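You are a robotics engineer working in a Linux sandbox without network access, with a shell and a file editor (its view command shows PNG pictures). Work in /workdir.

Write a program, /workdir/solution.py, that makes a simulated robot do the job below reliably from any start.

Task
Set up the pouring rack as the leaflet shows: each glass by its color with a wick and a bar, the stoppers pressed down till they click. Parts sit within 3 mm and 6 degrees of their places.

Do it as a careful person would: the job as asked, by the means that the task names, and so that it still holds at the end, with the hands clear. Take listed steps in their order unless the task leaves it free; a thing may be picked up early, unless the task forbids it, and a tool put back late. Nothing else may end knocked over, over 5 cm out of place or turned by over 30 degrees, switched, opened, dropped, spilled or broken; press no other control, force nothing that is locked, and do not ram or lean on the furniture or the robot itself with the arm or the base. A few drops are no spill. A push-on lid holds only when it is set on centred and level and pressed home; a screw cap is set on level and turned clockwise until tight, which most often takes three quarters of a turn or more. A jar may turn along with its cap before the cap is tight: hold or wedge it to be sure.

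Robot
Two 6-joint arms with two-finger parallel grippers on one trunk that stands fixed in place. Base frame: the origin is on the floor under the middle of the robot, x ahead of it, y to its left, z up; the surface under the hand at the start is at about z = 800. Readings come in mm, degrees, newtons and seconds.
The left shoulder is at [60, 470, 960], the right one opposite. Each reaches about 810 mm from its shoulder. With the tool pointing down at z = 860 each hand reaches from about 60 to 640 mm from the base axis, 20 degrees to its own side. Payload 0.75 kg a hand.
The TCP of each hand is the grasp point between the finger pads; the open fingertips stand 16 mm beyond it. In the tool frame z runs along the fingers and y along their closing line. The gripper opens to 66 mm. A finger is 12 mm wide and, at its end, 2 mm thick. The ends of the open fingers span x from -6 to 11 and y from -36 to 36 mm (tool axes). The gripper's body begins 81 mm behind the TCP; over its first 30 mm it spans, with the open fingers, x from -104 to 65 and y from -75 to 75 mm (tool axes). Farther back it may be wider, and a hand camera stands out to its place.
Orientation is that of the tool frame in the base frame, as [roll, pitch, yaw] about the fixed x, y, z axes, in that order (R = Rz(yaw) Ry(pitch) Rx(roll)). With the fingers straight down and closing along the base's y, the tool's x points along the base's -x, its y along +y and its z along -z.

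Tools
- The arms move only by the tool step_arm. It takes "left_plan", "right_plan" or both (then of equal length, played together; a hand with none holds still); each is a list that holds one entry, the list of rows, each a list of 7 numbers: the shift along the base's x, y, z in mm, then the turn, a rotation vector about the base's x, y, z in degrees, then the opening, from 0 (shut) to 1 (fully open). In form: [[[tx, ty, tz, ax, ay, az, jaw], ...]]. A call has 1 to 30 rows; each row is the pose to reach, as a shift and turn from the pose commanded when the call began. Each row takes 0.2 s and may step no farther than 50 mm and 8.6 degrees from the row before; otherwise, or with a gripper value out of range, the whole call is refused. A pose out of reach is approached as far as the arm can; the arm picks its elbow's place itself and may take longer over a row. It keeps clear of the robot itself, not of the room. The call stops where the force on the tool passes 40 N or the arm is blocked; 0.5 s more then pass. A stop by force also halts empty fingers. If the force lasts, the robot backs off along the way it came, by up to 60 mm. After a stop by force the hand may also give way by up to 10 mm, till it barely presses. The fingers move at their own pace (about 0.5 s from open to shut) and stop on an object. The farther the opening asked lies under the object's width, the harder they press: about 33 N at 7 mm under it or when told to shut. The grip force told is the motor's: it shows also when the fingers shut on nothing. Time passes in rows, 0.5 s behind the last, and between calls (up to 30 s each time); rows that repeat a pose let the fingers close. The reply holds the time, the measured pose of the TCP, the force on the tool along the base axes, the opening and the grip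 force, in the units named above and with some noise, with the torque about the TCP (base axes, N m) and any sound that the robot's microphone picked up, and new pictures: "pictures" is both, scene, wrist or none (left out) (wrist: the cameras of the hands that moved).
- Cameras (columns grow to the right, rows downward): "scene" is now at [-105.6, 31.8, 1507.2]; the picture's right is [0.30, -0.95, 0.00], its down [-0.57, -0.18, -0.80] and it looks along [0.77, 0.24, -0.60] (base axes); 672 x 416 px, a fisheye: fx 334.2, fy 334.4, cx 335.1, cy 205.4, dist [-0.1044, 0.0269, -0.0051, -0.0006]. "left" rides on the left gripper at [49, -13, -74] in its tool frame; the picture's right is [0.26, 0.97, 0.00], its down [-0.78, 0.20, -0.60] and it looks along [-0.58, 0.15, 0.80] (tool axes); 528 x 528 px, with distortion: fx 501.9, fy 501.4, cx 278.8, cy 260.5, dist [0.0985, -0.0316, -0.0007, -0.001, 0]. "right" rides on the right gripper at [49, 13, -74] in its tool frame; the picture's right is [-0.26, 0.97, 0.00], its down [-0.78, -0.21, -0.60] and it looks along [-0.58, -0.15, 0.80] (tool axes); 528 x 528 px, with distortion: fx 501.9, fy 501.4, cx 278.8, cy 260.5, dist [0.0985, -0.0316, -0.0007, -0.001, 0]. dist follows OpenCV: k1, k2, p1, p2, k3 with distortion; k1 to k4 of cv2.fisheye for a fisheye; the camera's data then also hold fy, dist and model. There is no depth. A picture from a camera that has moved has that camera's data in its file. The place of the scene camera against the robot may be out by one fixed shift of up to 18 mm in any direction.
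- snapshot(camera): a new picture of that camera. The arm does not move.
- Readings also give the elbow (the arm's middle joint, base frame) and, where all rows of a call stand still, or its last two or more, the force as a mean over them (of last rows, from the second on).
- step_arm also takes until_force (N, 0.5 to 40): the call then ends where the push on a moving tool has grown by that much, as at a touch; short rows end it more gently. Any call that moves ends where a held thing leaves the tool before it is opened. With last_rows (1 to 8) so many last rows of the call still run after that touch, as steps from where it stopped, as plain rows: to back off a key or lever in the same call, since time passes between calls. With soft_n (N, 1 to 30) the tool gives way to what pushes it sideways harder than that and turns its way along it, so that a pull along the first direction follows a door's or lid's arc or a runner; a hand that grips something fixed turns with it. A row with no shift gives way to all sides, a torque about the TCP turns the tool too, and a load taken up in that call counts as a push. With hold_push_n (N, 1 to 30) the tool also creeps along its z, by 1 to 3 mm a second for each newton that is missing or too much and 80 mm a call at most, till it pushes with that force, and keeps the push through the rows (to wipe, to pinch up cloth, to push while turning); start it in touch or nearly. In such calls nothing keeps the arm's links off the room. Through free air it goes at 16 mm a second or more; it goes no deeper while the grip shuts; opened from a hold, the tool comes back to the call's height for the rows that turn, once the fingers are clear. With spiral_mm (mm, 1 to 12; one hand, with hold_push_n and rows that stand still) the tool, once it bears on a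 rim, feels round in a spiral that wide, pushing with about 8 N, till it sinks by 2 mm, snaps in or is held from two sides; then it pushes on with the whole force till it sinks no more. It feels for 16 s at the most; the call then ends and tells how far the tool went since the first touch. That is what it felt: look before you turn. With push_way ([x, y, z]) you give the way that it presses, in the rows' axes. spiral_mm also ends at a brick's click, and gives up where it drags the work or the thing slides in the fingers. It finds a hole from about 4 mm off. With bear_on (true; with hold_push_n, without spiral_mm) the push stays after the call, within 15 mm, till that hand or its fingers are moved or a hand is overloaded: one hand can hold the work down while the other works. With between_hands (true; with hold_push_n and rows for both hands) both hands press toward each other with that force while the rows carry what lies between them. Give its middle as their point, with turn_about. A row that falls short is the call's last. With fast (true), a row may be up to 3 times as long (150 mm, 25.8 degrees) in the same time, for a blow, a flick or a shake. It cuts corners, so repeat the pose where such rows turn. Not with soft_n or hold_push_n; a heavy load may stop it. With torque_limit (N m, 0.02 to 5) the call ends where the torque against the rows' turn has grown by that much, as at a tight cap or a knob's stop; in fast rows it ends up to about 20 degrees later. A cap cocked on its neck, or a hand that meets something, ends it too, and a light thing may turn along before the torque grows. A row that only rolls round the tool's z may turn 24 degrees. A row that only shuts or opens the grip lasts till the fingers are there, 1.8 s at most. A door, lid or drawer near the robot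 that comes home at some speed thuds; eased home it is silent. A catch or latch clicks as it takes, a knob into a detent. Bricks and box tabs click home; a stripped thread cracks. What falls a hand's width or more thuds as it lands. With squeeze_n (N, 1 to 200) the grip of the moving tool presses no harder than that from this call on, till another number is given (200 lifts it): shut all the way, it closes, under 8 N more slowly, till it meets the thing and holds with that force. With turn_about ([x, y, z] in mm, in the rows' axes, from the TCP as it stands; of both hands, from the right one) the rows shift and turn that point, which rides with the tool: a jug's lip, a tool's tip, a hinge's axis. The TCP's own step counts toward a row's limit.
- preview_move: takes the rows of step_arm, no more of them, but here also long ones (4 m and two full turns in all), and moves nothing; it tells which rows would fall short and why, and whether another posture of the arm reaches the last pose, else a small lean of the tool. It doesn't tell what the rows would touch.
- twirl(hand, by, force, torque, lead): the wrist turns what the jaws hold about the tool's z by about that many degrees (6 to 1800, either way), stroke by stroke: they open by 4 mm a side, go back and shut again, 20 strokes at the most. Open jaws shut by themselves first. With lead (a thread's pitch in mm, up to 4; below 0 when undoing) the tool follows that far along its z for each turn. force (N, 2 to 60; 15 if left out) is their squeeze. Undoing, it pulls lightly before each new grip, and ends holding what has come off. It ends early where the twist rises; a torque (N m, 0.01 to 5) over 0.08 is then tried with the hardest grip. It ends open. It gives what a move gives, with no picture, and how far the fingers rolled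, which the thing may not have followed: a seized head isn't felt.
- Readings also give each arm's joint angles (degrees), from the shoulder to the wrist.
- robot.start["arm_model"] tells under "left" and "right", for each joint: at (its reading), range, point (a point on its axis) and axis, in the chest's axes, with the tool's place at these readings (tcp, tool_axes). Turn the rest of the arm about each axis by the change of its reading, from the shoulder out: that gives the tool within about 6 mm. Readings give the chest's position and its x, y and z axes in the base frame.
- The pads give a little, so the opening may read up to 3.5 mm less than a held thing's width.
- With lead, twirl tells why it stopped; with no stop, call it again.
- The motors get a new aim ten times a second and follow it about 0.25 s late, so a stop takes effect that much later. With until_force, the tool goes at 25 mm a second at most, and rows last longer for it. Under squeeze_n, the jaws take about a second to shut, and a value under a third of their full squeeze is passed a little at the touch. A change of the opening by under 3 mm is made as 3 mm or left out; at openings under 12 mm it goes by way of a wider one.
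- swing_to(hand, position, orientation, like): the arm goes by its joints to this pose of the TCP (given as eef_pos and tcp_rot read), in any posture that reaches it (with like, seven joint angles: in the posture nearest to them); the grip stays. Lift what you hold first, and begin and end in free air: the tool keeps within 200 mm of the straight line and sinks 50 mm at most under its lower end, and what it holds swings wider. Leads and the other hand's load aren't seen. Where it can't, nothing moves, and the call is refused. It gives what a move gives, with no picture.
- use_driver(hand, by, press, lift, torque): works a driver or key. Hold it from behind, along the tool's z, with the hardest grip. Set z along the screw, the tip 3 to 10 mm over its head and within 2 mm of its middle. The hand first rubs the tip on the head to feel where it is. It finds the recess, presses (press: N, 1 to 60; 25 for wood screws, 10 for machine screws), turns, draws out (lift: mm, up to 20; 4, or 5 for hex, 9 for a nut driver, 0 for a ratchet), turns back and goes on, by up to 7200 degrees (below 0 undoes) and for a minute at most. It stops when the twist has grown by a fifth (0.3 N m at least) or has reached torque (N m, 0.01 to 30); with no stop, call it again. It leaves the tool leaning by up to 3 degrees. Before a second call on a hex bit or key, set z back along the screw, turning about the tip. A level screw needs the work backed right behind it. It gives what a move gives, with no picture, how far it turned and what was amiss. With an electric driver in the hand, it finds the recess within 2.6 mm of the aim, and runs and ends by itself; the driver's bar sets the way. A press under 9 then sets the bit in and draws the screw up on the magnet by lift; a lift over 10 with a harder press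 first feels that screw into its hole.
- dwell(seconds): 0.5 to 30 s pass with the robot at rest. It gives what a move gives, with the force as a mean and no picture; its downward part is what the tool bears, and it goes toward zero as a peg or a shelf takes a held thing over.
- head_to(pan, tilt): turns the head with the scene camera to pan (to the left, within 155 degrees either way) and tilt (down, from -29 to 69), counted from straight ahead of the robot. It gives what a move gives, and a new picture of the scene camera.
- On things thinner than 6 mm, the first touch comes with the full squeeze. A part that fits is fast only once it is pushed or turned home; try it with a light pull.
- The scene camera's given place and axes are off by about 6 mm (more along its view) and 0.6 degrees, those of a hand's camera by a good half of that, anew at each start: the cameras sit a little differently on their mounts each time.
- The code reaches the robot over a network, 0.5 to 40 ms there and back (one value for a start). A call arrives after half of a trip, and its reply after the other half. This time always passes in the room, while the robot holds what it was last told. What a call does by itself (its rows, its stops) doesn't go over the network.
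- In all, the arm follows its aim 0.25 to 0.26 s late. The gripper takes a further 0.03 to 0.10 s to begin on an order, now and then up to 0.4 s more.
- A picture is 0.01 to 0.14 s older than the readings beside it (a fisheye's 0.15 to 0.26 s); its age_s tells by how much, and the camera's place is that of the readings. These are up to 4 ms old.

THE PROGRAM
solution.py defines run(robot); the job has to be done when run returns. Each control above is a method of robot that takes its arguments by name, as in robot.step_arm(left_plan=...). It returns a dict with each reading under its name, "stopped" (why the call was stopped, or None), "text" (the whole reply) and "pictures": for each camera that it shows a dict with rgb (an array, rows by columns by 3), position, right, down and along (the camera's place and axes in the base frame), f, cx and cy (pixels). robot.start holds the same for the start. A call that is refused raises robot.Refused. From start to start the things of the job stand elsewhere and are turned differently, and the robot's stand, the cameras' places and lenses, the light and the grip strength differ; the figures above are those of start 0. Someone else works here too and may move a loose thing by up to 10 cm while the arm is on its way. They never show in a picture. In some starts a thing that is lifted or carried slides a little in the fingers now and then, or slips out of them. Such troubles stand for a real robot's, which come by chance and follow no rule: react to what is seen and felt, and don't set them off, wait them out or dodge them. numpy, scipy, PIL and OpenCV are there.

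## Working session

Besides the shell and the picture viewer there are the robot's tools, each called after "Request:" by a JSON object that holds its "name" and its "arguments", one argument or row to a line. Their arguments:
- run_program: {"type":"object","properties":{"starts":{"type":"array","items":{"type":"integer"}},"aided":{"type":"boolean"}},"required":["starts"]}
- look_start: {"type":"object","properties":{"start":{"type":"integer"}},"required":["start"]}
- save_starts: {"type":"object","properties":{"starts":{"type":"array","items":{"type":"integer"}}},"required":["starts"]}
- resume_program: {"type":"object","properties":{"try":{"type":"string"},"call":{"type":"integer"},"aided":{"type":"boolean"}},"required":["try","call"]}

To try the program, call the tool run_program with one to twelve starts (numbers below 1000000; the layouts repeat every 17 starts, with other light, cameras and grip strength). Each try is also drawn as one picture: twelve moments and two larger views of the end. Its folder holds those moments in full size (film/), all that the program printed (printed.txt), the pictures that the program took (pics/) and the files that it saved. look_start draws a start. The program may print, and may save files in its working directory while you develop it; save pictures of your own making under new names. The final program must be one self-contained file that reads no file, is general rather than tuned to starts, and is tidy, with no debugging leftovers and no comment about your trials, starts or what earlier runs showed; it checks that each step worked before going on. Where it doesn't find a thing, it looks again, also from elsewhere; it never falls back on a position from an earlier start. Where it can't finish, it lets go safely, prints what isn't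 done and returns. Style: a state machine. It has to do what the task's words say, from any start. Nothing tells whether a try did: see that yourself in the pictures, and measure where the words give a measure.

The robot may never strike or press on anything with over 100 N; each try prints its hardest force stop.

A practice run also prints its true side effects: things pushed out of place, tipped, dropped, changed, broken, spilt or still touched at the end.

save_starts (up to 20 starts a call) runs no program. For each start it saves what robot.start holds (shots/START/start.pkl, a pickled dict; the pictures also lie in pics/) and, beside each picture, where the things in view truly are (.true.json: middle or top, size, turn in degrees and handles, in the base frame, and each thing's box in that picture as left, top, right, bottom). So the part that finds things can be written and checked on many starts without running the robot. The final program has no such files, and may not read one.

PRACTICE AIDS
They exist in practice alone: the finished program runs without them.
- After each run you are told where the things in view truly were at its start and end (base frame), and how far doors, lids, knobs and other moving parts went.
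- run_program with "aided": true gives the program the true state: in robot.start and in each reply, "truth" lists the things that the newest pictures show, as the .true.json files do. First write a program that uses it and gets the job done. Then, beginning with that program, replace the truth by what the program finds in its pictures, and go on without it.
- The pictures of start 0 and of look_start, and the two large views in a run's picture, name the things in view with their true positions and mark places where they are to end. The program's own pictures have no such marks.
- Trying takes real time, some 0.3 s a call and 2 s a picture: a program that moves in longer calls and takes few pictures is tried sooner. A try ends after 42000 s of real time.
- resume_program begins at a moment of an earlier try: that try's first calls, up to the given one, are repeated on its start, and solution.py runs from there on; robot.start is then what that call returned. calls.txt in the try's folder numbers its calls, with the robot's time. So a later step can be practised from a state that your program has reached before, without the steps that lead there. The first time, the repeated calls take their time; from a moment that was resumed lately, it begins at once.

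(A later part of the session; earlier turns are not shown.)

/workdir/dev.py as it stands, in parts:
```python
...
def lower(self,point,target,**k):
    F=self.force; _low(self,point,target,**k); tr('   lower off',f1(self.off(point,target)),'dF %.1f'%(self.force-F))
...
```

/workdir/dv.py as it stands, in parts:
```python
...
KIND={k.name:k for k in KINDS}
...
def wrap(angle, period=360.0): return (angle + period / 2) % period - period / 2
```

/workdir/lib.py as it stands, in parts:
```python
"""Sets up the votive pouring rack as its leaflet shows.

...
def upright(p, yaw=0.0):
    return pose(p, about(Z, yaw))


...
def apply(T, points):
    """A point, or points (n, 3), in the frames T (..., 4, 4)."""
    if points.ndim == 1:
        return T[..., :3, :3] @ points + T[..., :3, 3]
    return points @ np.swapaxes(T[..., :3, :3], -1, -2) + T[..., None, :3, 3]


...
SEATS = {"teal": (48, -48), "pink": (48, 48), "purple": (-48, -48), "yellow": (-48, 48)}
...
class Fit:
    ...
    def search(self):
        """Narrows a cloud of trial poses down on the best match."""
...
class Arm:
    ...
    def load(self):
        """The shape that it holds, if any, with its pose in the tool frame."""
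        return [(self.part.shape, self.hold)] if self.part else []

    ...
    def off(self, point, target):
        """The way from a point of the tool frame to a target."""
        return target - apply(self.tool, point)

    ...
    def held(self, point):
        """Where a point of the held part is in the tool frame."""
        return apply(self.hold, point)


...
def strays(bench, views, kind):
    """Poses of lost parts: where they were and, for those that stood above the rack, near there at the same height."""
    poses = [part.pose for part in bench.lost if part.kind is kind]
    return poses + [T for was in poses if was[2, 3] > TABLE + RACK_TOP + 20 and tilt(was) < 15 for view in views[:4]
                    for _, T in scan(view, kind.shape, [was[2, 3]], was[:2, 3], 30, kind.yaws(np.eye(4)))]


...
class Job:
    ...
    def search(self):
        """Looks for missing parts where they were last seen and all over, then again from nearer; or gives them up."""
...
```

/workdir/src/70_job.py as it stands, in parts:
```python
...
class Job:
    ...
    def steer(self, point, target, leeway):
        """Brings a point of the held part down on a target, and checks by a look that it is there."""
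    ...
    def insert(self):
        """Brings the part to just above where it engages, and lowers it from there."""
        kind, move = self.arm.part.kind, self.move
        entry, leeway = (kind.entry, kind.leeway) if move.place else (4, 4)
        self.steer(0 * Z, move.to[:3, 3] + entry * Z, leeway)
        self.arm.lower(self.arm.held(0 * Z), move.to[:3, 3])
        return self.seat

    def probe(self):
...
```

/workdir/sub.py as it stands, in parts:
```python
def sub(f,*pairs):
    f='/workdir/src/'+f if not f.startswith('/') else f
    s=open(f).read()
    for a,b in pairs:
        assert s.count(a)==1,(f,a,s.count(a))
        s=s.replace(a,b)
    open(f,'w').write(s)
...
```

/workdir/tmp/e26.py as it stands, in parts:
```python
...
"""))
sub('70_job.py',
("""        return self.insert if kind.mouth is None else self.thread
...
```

View /workdir/tmp/a.png

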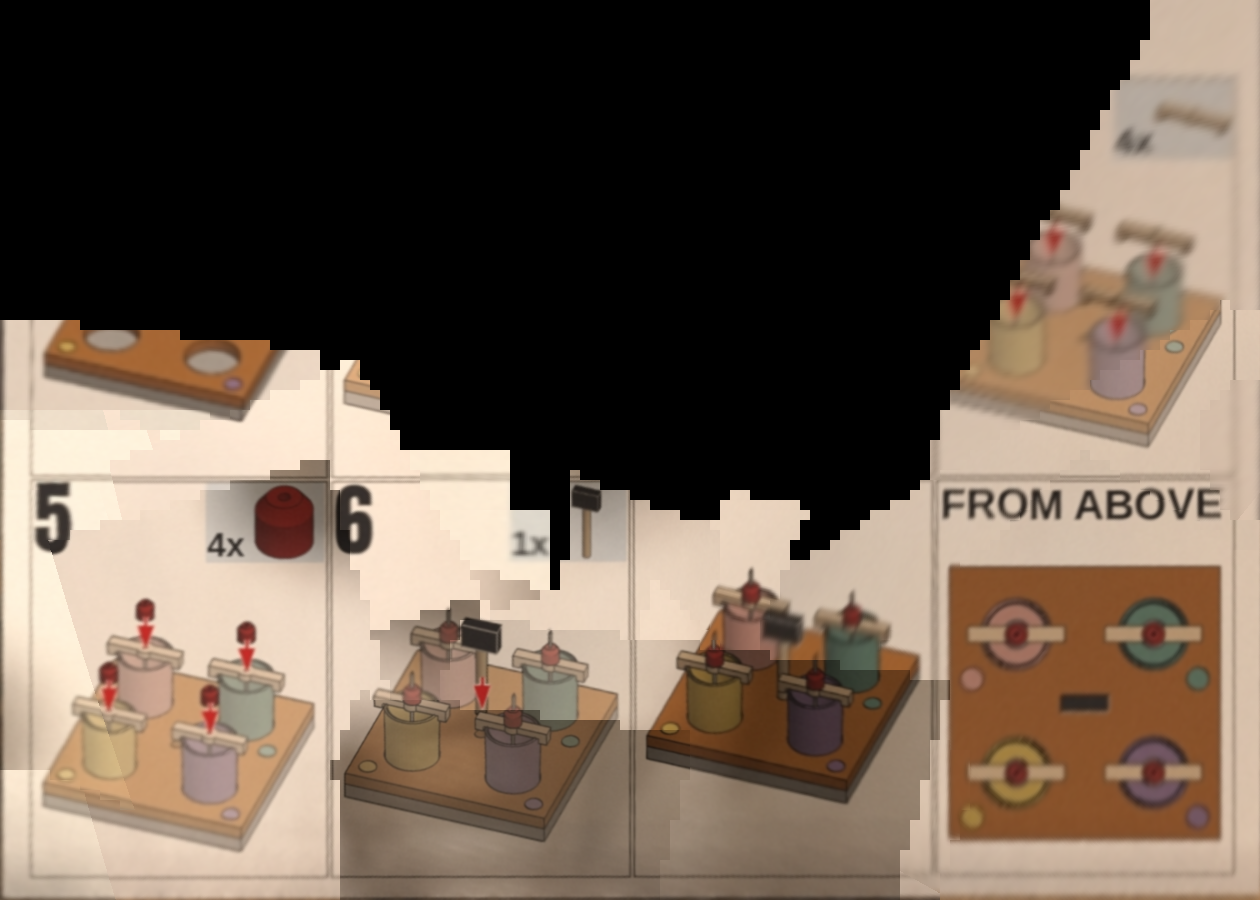

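```bash
cd /workdir/tmp && export OMP_NUM_THREADS=1 OPENBLAS_NUM_THREADS=1 && n=$(grep -n "TROUBLE" ../runs/038_start92/trace.txt | head -1 | cut -d: -f1); sed -n "$((n-34)),$((n+3))p" ../runs/038_start92/trace.txt; cat mv.py; n=$(grep -n "TROUBLE" ../runs/037_start79/trace.txt | head -1 | cut -d: -f1); sed -n "$((n-22)),$((n+1))p" ../runs/037_start79/trace.txt
```

```text
   hold@408 [1.5 0.1 -2.5 0.1 0.0 0.0] w 1.5 
     fit glass 2 0.97/0.96 [-0.4 -0.2 -0.7 -0.3 0.2 0.0]
insert@408
   close_in off [0.4 0.4 -0.3] rot [0.1 0.0 0.1] F 1.72 q [ 31.  31.  74.   7.  72. 114.]
   hold@414 [1.8 -0.1 -2.4 -0.0 -0.1 -0.0] w 1.5 
   lower off [-0.2 -0.2 -0.7] dF -0.1
seat@415
release@415
verify@417
     fit wick 2 0.85/0.82 [0.2 0.1 -0.6 -0.2 -0.1 0.0]
     fit wick 2 0.85/0.82 [0.2 0.1 -0.3 -0.2 -0.1 0.0]
choose@422
locate@422 yellow wick left w3 lean 24 from [353. 318. 859.] tilt 0.0 to wick of the yellow seat
     fit wick 2 0.73/0.68 [-0.5 -0.3 -0.5 -0.1 -0.3 -0.0]
     fit wick 1 0.75/0.75 [-0.5 -0.5 0.3 0.2 -0.3 -0.0]
pick@428
     fit wick 1 0.93/0.93 [-0.1 -0.2 -0.7 0.1 0.0 0.0]
   close_in off [-0.1 0.4 -0.6] rot [0.0 -0.4 -0.2] F 1.92 q [-41.  11. 110.  25.  73.  50.]
   hold@438 [0.3 -0.0 0.2 0.0 0.0 0.0] w 1.2 
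carry@438
   hold@441 [0.3 0.0 0.2 -0.0 -0.0 -0.0] w 1.5 
   hold@443 [0.3 -0.0 0.2 0.0 -0.0 0.0] w 1.5 
     fit glass 2 0.93/0.93 [0.3 -0.2 -0.1 0.1 -0.1 0.0]
insert@443
   close_in off [1.5 -2.8 2.5] rot [0.7 0.6 0.3] F 0.61 q [-61.  49.  43.   8.  68. 160.]
   hold@449 [0.3 -0.0 0.2 0.0 0.0 0.0] w 1.5 
   close_in off [0.5 1.3 -1.8] rot [0.1 -0.3 0.3] F 1.64 q [-62.  49.  43.   9.  67. 159.]
   hold@454 [0.3 -0.0 0.2 0.0 0.0 0.0] w 1.5 
   lower off [-1.1 3.0 -1.6] dF 3.7
seat@456
release@457
verify@459
     fit wick 2 0.51/0.47 [-2.7 -1.2 -0.4 -1.3 -3.9 -0.0]
     fit wick 2 0.59/0.56 [5.4 -0.7 0.1 -1.6 5.6 -0.0]
TROUBLE verify 464 the wick of the yellow seat is off by 5.4 mm and 5.9 degrees
recover@464
choose@465
locate@465 yellow wick right w3 lean 0 from [388. -78. 872.] tilt 6.0 to wick of the yellow seat
import sys; sys.path.insert(0,'/workdir'); sys.path.insert(0,'/workdir/tmp')
from dv import *
def show(L,a,b):
    prev={}
    for i,(n,kw,r,t) in enumerate(L[:b+1]):
        if n!='step_arm': continue
        s=r['side']; j=np.array(r[s+'_joint angles'])[[0,1,3,4,5,6]]*([-1,1,1,-1,1,-1] if s=='left' else 1); rows=np.array(kw[s+'_plan'][0])
        if i>=a: print(i,t[:4],len(rows),'cmd',rows[-1,:6].round(1),'got',(r['tool']-prev[s][0])[:3,3].round(1),'dq',(j-prev[s][1]).round(1),'F',np.round(r[s+'_wrist_force'],1),np.round(r.get(s+'_mean force',[0,0,0])[2],1),'z %.1f'%r['tool'][2,3],r.get('heard') or '',r['stopped'] or '')
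        prev[s]=r['tool'],j
if __name__=='__main__':
    np.set_printoptions(precision=1)
    L=load(sys.argv[1])
    for a,b in zip(sys.argv[2::2],sys.argv[3::2]): show(L,int(a),int(b)); print()
     fit stopper 2 0.76/0.73 [0.1 -0.9 -0.8 1.4 1.7 0.0]
     fit stopper 2 0.73/0.70 [0.1 -0.3 -0.3 2.6 1.2 0.0]
     fit wick 2 0.79/0.76 [-0.6 -0.4 -1.3 -0.0 -0.3 0.0]
pick@261
     fit wick 1 0.91/0.91 [0.1 0.4 0.0 0.0 0.1 0.0]
   close_in off [-0.1 -0.3 -0.5] rot [-0.3 -0.6 -0.4] F 1.56 q [-42.  23.  90. -14.  61.  69.]
   hold@271 [-0.6 0.0 -0.1 -0.0 0.3 0.0] w 1.6 
carry@271
   hold@273 [-0.6 0.0 -0.1 0.0 0.4 -0.0] w 1.6 
   hold@275 [-0.6 0.1 -0.0 0.0 0.3 -0.0] w 1.6 
     fit glass 2 0.96/0.96 [-0.2 0.2 0.3 0.1 0.2 0.0]
insert@275
   close_in off [0.5 -1.9 2.5] rot [-0.3 0.2 -0.4] F 1.58 q [-50.  44.  50.   2.  71.  -4.]
   hold@281 [-0.6 -0.0 -0.0 -0.0 1.0 0.0] w 1.6 
   close_in off [1.4 -0.6 -1.5] rot [0.6 0.0 0.5] F -0.32 q [-51.  45.  48.   3.  72.  -6.]
   hold@286 [-0.6 0.0 -0.1 -0.0 0.3 0.0] w 1.6 
   lower off [-2.0 3.5 -1.6] dF 3.4
seat@288
release@288
verify@290
     fit wick 2 0.17/0.00 [-4.4 -4.7 -0.7 1.4 -4.8 0.0]
     fit wick 2 0.14/0.05 [-6.0 -0.6 -0.5 0.8 -6.5 -0.0]
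TROUBLE verify 295 the wick of the pink seat is not seen in its place
recover@295
```

```bash
cd /workdir/tmp && export OMP_NUM_THREADS=1 OPENBLAS_NUM_THREADS=1 && python3 mv.py 038_start92 444 458; python3 mv.py 037_start79 276 289; echo; grep -h "lower off" ../runs/03[2678]_*/trace.txt | awk '{gsub(/[\[\]]/,"");x=$3;y=$4; if (x*x+y*y>4) print}' | wc -l;  grep -h "lower off" ../runs/03[2678]_*/trace.txt | wc -l
```

```text
444 inse 13 cmd [  1.4 -43.  -33.2  -0.1  -0.4   0.7] got [  4.9 -40.1 -25.9] dq [ -1.9  11.4 -15.5   1.1   3.5  -1.9] F [ 3.4 -5.6  1.4] 1.7 z 962.0  
445 inse 6 cmd [ -3.1  -0.7 -47.5   2.1   1.3   0. ] got [ -4.3  -0.1 -41.2] dq [-0.3  0.7  6.2  0.2 -5.3 -1.2] F [ 0.2 -0.8  0.7] 1.8 z 920.8  
446 inse 3 cmd [0.8 0.4 0.1 0.  0.  0. ] got [-0.1  0.1 -0.4] dq [0. 0. 0. 0. 0. 0.] F [ 1.1 -1.3  1.2] 1.8 z 920.4  
447 inse 3 cmd [1.6 0.9 0.1 0.  0.  0. ] got [-0.3 -0.  -1.5] dq [ 0.   0.2 -0.1 -0.1  0.1  0. ] F [-2.6  4.2  0.8] 0.5 z 918.9  
448 inse 3 cmd [1.4 0.8 0.2 0.  0.  0. ] got [ 1.4  0.9 -0.2] dq [0.1 0.  0.1 0.  0.  0. ] F [-1.6  2.3 -0.5] 0.6 z 918.7  
450 inse 7 cmd [-2.3 -1.5 12.7 -0.7 -0.5  0. ] got [ 0.2  0.3 13.8] dq [-0.1 -1.1 -0.4  0.5  0.6  0. ] F [0.9 0.9 0.9] 0.8 z 932.5  
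451 inse 3 cmd [-2.1 -2.6 -6.   0.   0.   0. ] got [ 0.  -0.5 -6.1] dq [ 0.   0.5  0.   0.1 -0.2 -0.3] F [-2.   3.6  1. ] 0.7 z 926.4  
452 inse 3 cmd [-0.7 -1.3 -3.   0.   0.   0. ] got [-1.4 -1.6 -2.9] dq [-0.2  0.3  0.   0.  -0.3 -0.2] F [-0.9  3.3 -0.4] 0.8 z 923.5  
453 inse 3 cmd [ 2.4  0.5 -2.   0.   0.   0. ] got [ 0.7 -1.4 -0.6] dq [ 0.   0.1  0.   0.  -0.5  0. ] F [ 1.  -0.8  2.1] 1.6 z 922.9  
455 inse 3 cmd [ 1.8  1.  -3.3  0.   0.   0. ] got [ 0.2 -0.7 -2. ] dq [ 0.   0.1  0.3  0.  -0.5  0. ] F [ 0.  -0.1  3.4] 1.7 z 920.9  
456 inse 3 cmd [ 1.   0.6 -3.9  0.   0.   0. ] got [ 0.9 -0.2 -2.3] dq [ 0.1  0.   0.6  0.  -0.9  0. ] F [ 1.4 -3.7  7.1] 5.3 z 918.6  
457 seat 4 cmd [ 1.  -1.5  7.5 -0.8 -0.5 -0. ] got [ 0.3 -0.4  0. ] dq [ 0.   0.   0.  -0.1 -0.2  0.1] F [ 1.8 -3.1  2.3] 0.9 z 918.6  
458 rele 3 cmd [0. 0. 0. 0. 0. 0.] got [ 0.5 -0.   0.9] dq [ 0.   0.1 -0.4  0.1  0.4  0. ] F [ 1.9 -2.4  1.3] 0.6 z 919.5  

276 inse 14 cmd [ 23.6 -43.1 -31.2   0.1  -0.2   0.5] got [ 26.8 -39.  -34.4] dq [ -0.8  14.5 -19.3   0.8   5.4  -1. ] F [ 8.2 -8.5  2. ] 1.3 z 954.0  
277 inse 5 cmd [ -4.   -2.6 -36.5   0.5   1.   -0.4] got [ -6.4  -4.2 -19. ] dq [-0.5 -1.4  6.4 -0.6 -5.7 -0.3] F [0.3 0.2 1.3] 1.5 z 934.9  
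278 inse 3 cmd [ 4.1  3.4 -6.1  0.   0.   0. ] got [ 2.5  1.4 -4.9] dq [ 0.3  0.   1.  -0.1 -1.2  0.5] F [-0.1 -0.4  2.2] 1.8 z 930.0  
279 inse 3 cmd [ 1.1  1.1 -4.5  0.   0.   0. ] got [-0.2  0.9 -5.9] dq [ 0.   0.   1.1  0.  -0.9  0.1] F [ 0.5 -1.4  2.3] 2.1 z 924.1  
280 inse 3 cmd [ 1.2  0.7 -0.6  0.   0.   0. ] got [ 1.2  2.1 -3.3] dq [ 0.3  0.   0.6 -0.1 -0.4  0.2] F [-1.1  1.3  0.1] 1.6 z 920.8  
282 inse 7 cmd [-2.  -2.5 13.3 -0.1 -0.7  0.7] got [ 0.7  1.3 13.8] dq [-0.2 -0.8 -1.2  0.9  1.5 -1. ] F [-2.9  3.3 -0.6] 1.2 z 934.7  
283 inse 3 cmd [-2.7 -4.5 -5.8  0.   0.   0. ] got [-2.8 -3.3 -7.3] dq [-0.4  0.8 -0.1  0.2 -0.3 -0.5] F [-4.9  5.2 -0.5] -0.4 z 927.3  
284 inse 3 cmd [ 1.4  0.4 -1.7  0.   0.   0. ] got [ 0.6 -0.6 -2.5] dq [ 0.   0.4 -0.2  0.   0.   0. ] F [-5.2  7.9 -1.6] -1.0 z 924.9  
285 inse 3 cmd [ 1.6  0.8 -1.4  0.   0.   0. ] got [ 0.3 -0.3  0.1] dq [ 0.   0.  -0.1  0.  -0.1  0. ] F [-4.1  4.3  0. ] -0.3 z 925.0  
287 inse 3 cmd [ 1.2  0.5 -2.9  0.   0.   0. ] got [ 1.1 -1.5 -0.7] dq [ 0.   0.1  0.   0.  -0.5  0. ] F [-0.6  0.4  1.9] 0.7 z 924.3  
288 inse 3 cmd [ 0.5  0.7 -4.9  0.   0.   0. ] got [ 0.8 -0.9 -3.3] dq [ 0.   0.1  0.5  0.  -0.9  0. ] F [ 0.6 -1.   4.5] 3.1 z 921.0  
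289 rele 3 cmd [0. 0. 0. 0. 0. 0.] got [-0.3 -0.4  0.1] dq [ 0.   0.   0.  -0.2  0.   0. ] F [-1.2  0.7 -0.6] -0.4 z 921.1  


23
683
```

```bash
cd /workdir/tmp && python3 - <<'E'
import glob,re,numpy as np
rows={}
for f in sorted(glob.glob('../runs/0[23][25678 9]_*/trace.txt')):
    if f.split('/')[2][:3]<'025': continue
    kind=state=None; last=None
    for l in open(f):
        m=re.match(r'(\w+)@(\d+)(.*)',l)
        if m:
            state=m[1]
            if state=='locate':
                kind=[k for k in('glass','wick','bar','stopper','marker') if k in m[3].split('lean')[0]][0]; place='to [' not in l
        if 'lower off' in l and state=='insert' and place:
            v=np.array(re.search(r'\[(.*?)\]',l)[1].split(),float); last=[np.hypot(*v[:2]),v[2],f.split('/')[2],'']; rows.setdefault(kind,[]).append(last)
        if last and ('TROUBLE' in l or 'spiral' in l) and state in('insert','seat','verify'): last[3]+=l.strip()[:60]
        if state=='choose': last=None
for k,r in rows.items():
    e=np.array([x[0] for x in r]); print(k,len(e),np.percentile(e,[50,90,97]).round(1))
    for x in sorted(r)[::-1]:
        if x[0]>1.7 or x[3]: print('   %.1f %.1f'%tuple(x[:2]),*x[2:])
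E
```

```text
glass 192 [0.7 1.2 1.4]
   4.3 -4.5 025_start45 cmd@191 spiral F 8.5
   2.6 -5.3 025_start43 cmd@289 spiral F 8.23
   1.9 -5.6 025_start44 cmd@252 spiral F 8.13
   1.8 -1.7 029_start55 
   1.4 -5.7 032_start66 cmd@283 spiral F 7.63
   1.4 -5.6 038_start92 cmd@151 spiral F 8.37
   1.3 -5.8 038_start89 cmd@294 spiral F 7.61
   1.3 -5.9 029_start62 cmd@155 spiral F 8.57
   1.1 -5.5 037_start74 cmd@142 spiral F 8.15TROUBLE verify 149 the glass of the teal seat is off by 3.7 
   1.0 -5.7 025_start39 cmd@178 spiral F 8.17
wick 196 [0.8 1.7 2.9]
   4.5 -4.6 025_start46 TROUBLE seat 356 the pink wick stops 4 mm above its place
   4.0 -1.6 037_start79 TROUBLE verify 295 the wick of the pink seat is not seen in 
   3.7 -4.3 025_start46 TROUBLE seat 415 the pink wick stops 4 mm above its place
   3.3 -2.9 025_start39 
   3.2 -1.6 038_start92 TROUBLE verify 464 the wick of the yellow seat is off by 5.4
   3.2 -3.7 025_start46 TROUBLE seat 308 the pink wick stops 4 mm above its place
   2.8 -3.7 032_start65 
   2.8 -3.7 037_start73 
   2.7 -3.4 025_start46 TROUBLE seat 330 the pink wick stops 4 mm above its place
   2.4 -3.2 025_start52 
   2.0 -0.9 029_start49 
   2.0 -2.2 037_start69 
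   2.0 -2.1 025_start46 
   2.0 -3.2 037_start73 
   2.0 -3.5 025_start46 TROUBLE seat 293 the pink wick stops 4 mm above its place
   1.9 -1.4 025_start36 
   1.8 -2.7 025_start45 
   1.8 -1.7 029_start45 
marker 19 [1.5 3.9 5.2]
   6.1 -10.2 025_start39 cmd@1001 spiral F 9.21TROUBLE seat 1003 the marker stops 11 mm above its place
   4.4 -10.2 025_start39 cmd@1018 spiral F 9.23TROUBLE seat 1021 the marker stops 10 mm above its place
   3.7 -8.9 025_start49 cmd@917 spiral F 9.19TROUBLE verify 927 the marker is not seen in its place
   3.0 -10.2 025_start36 cmd@899 spiral F 7.49
   2.9 -11.1 025_start49 cmd@900 spiral F 9.44TROUBLE seat 902 the marker stops 10 mm above its place
   2.8 -11.2 025_start39 cmd@941 spiral F 6.66TROUBLE verify 949 the marker is not seen in its place
   2.4 -10.4 025_start39 cmd@1037 spiral F 9.23TROUBLE seat 1039 the marker stops 6 mm above its place
   1.8 -10.3 025_start43 cmd@900 spiral F 7.58
   1.5 -11.5 025_start46 cmd@1013 spiral F 9.25TROUBLE seat 1017 the marker stops 12 mm above its place
   1.5 -4.3 025_start39 cmd@1056 spiral F 8.98TROUBLE verify 1064 the marker is not seen in its place
   1.2 -11.3 025_start42 cmd@815 spiral F 6.84
   1.1 -11.6 025_start39 cmd@871 spiral F 8.96TROUBLE verify 881 the marker is not seen in its place
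   0.9 0.1 025_start36 TROUBLE verify 858 the marker is off by 6.9 mm and 5.6 degre
bar 7 [0.8 1.2 1.4]
```

```bash
cd /workdir && export OMP_NUM_THREADS=1 OPENBLAS_NUM_THREADS=1 && python3 - <<'E'
from sub import *
sub('70_job.py',('''        """Brings the part to just above where it engages, and lowers it from there."""
        kind, move = self.arm.part.kind, self.move
        entry, leeway = (kind.entry, kind.leeway) if move.place else (4, 4)
        self.steer(0 * Z, move.to[:3, 3] + entry * Z, leeway)
        self.arm.lower(self.arm.held(0 * Z), move.to[:3, 3])
        return self.seat
''','''        """Brings the part to just above where it engages, and lowers it from there; again, if it strays."""
        arm, floor, kind = self.arm, self.move.to[:3, 3], self.arm.part.kind
        entry, leeway = (kind.entry, kind.leeway) if self.move.place else (4, 4)
        for _ in range(3):
            self.steer(0 * Z, floor + entry * Z, leeway)
            arm.lower(arm.held(0 * Z), floor)
            if norm(arm.off(arm.held(0 * Z), floor)[:2]) < leeway + 1:
                break
        return self.seat
'''))
E
cat > tmp/judge.py <<'E'
"""judge.py RUNS (aided): the whole job against the last true states"""
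from st import *
HEIGHT={'glass':849,'wick':871,'bar':882,'stopper':896,'marker':865.5}
for run in sys.argv[1:]:
    L=load(run); last={}; rack=rack0=None; bad=[]; snaps=0; worst={}
    for i,(n,kw,r,t) in enumerate(L):
        snaps+=r.get('heard')=='snap'
        if r.get('heard') not in (None,'','snap'): bad.append(f"heard {r['heard']}@{i}")
        for x in r.get('truth',[]):
            if x['name']=='pouring rack': rack=x; rack0=rack0 or x
        if rack is None: continue
        T=upright(rack['centre'],rack['yaw']+90)
        for x in r.get('truth',[]):
            k=x['name'].split()[-1]
            if k not in KIND: continue
            p=apply(inv(T),np.array([x['centre']]))[0]; s=tuple(int(v) for v in np.sign(p[:2])*48*(k!='marker'))
            if norm(p[:2]-s)<12: last[k,s]=(norm(p[:2]-s),x['centre'][2]-HEIGHT[k],x['tilt'],wrap(x['yaw']-rack['yaw'],180),x['name'].split()[0],i)
    for k in HEIGHT:
        for seat,s in (SEATS if k!='marker' else {'':(0,0)}).items():
            if (k,s) not in last: bad.append(f'no {seat} {k}'); continue
            e,h,tl,yaw,name,i=last[k,s]; worst[k]=max(worst.get(k,0),np.hypot(e,h))
            if np.hypot(e,h)>3 or tl>6 or k in('bar','marker') and abs(yaw)>6: bad.append(f'{seat} {k} {e:.1f} h{h} t{tl} y{yaw}')
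            if k=='glass' and name!=seat: bad.append(f'{name} in {seat}')
            if i<len(L)-40: bad.append(f'({seat} {k} last seen @{i})')
    print(run.split('/')[-1],'snaps',snaps,'rack moved %.0f'%norm(np.subtract(rack['centre'],rack0['centre'])),' '.join(f'{k[0]}{v:.1f}' for k,v in worst.items()),'OK' if not bad else bad)
E
cd tmp; python3 judge.py $(cd ../runs; ls -d 037_* 038_*); cd ..; awk 'length>120{print FILENAME": "FNR": "length}' src/*; python3 build.py rec.py dev.py
```

```text
037_start68 snaps 4 rack moved 0 g0.9 w1.7 b1.3 s1.7 m1.1 ['(teal stopper last seen @799)']
037_start69 snaps 4 rack moved 0 g0.8 w1.4 b1.8 s1.4 m0.5 ['yellow in pink', 'pink in yellow']
037_start70 snaps 4 rack moved 0 g0.8 w1.8 b1.4 s1.8 m0.5 OK
037_start71 snaps 4 rack moved 0 g1.6 w1.6 b1.6 s1.6 m1.1 OK
037_start72 snaps 3 rack moved 0 g1.0 w1.4 b2.2 s1.4 ['no teal stopper', '(purple stopper last seen @957)', 'no  marker']
037_start73 snaps 4 rack moved 0 g1.0 w1.4 b2.0 s1.4 m0.5 ['yellow in pink', 'pink in yellow', '(teal stopper last seen @839)']
037_start74 snaps 4 rack moved 3 g1.7 w1.7 b1.7 s1.7 m1.1 OK
037_start75 snaps 3 rack moved 0 g1.4 w2.2 b2.2 s2.2 ['no pink stopper', '(purple stopper last seen @1198)', 'no  marker']
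037_start76 snaps 4 rack moved 0 g1.5 w1.7 b1.0 s1.7 m1.1 ['(yellow stopper last seen @746)']
037_start77 snaps 4 rack moved 0 g1.6 w2.0 b2.0 s2.0 m0.5 OK
037_start78 snaps 4 rack moved 0 g1.5 w1.5 b1.5 s1.5 m1.5 OK
037_start79 snaps 4 rack moved 0 g1.6 w0.8 b1.6 s0.8 m1.5 OK
038_start89 snaps 4 rack moved 0 g1.4 w1.4 b1.4 s1.0 m1.1 OK
038_start92 snaps 4 rack moved 0 g1.4 w2.2 b1.4 s2.2 m0.5 ['(teal stopper last seen @921)']
038_start95 snaps 4 rack moved 0 g1.5 w2.5 b2.5 s2.5 m2.3 ['yellow in pink', 'pink in purple', 'purple in yellow']
```

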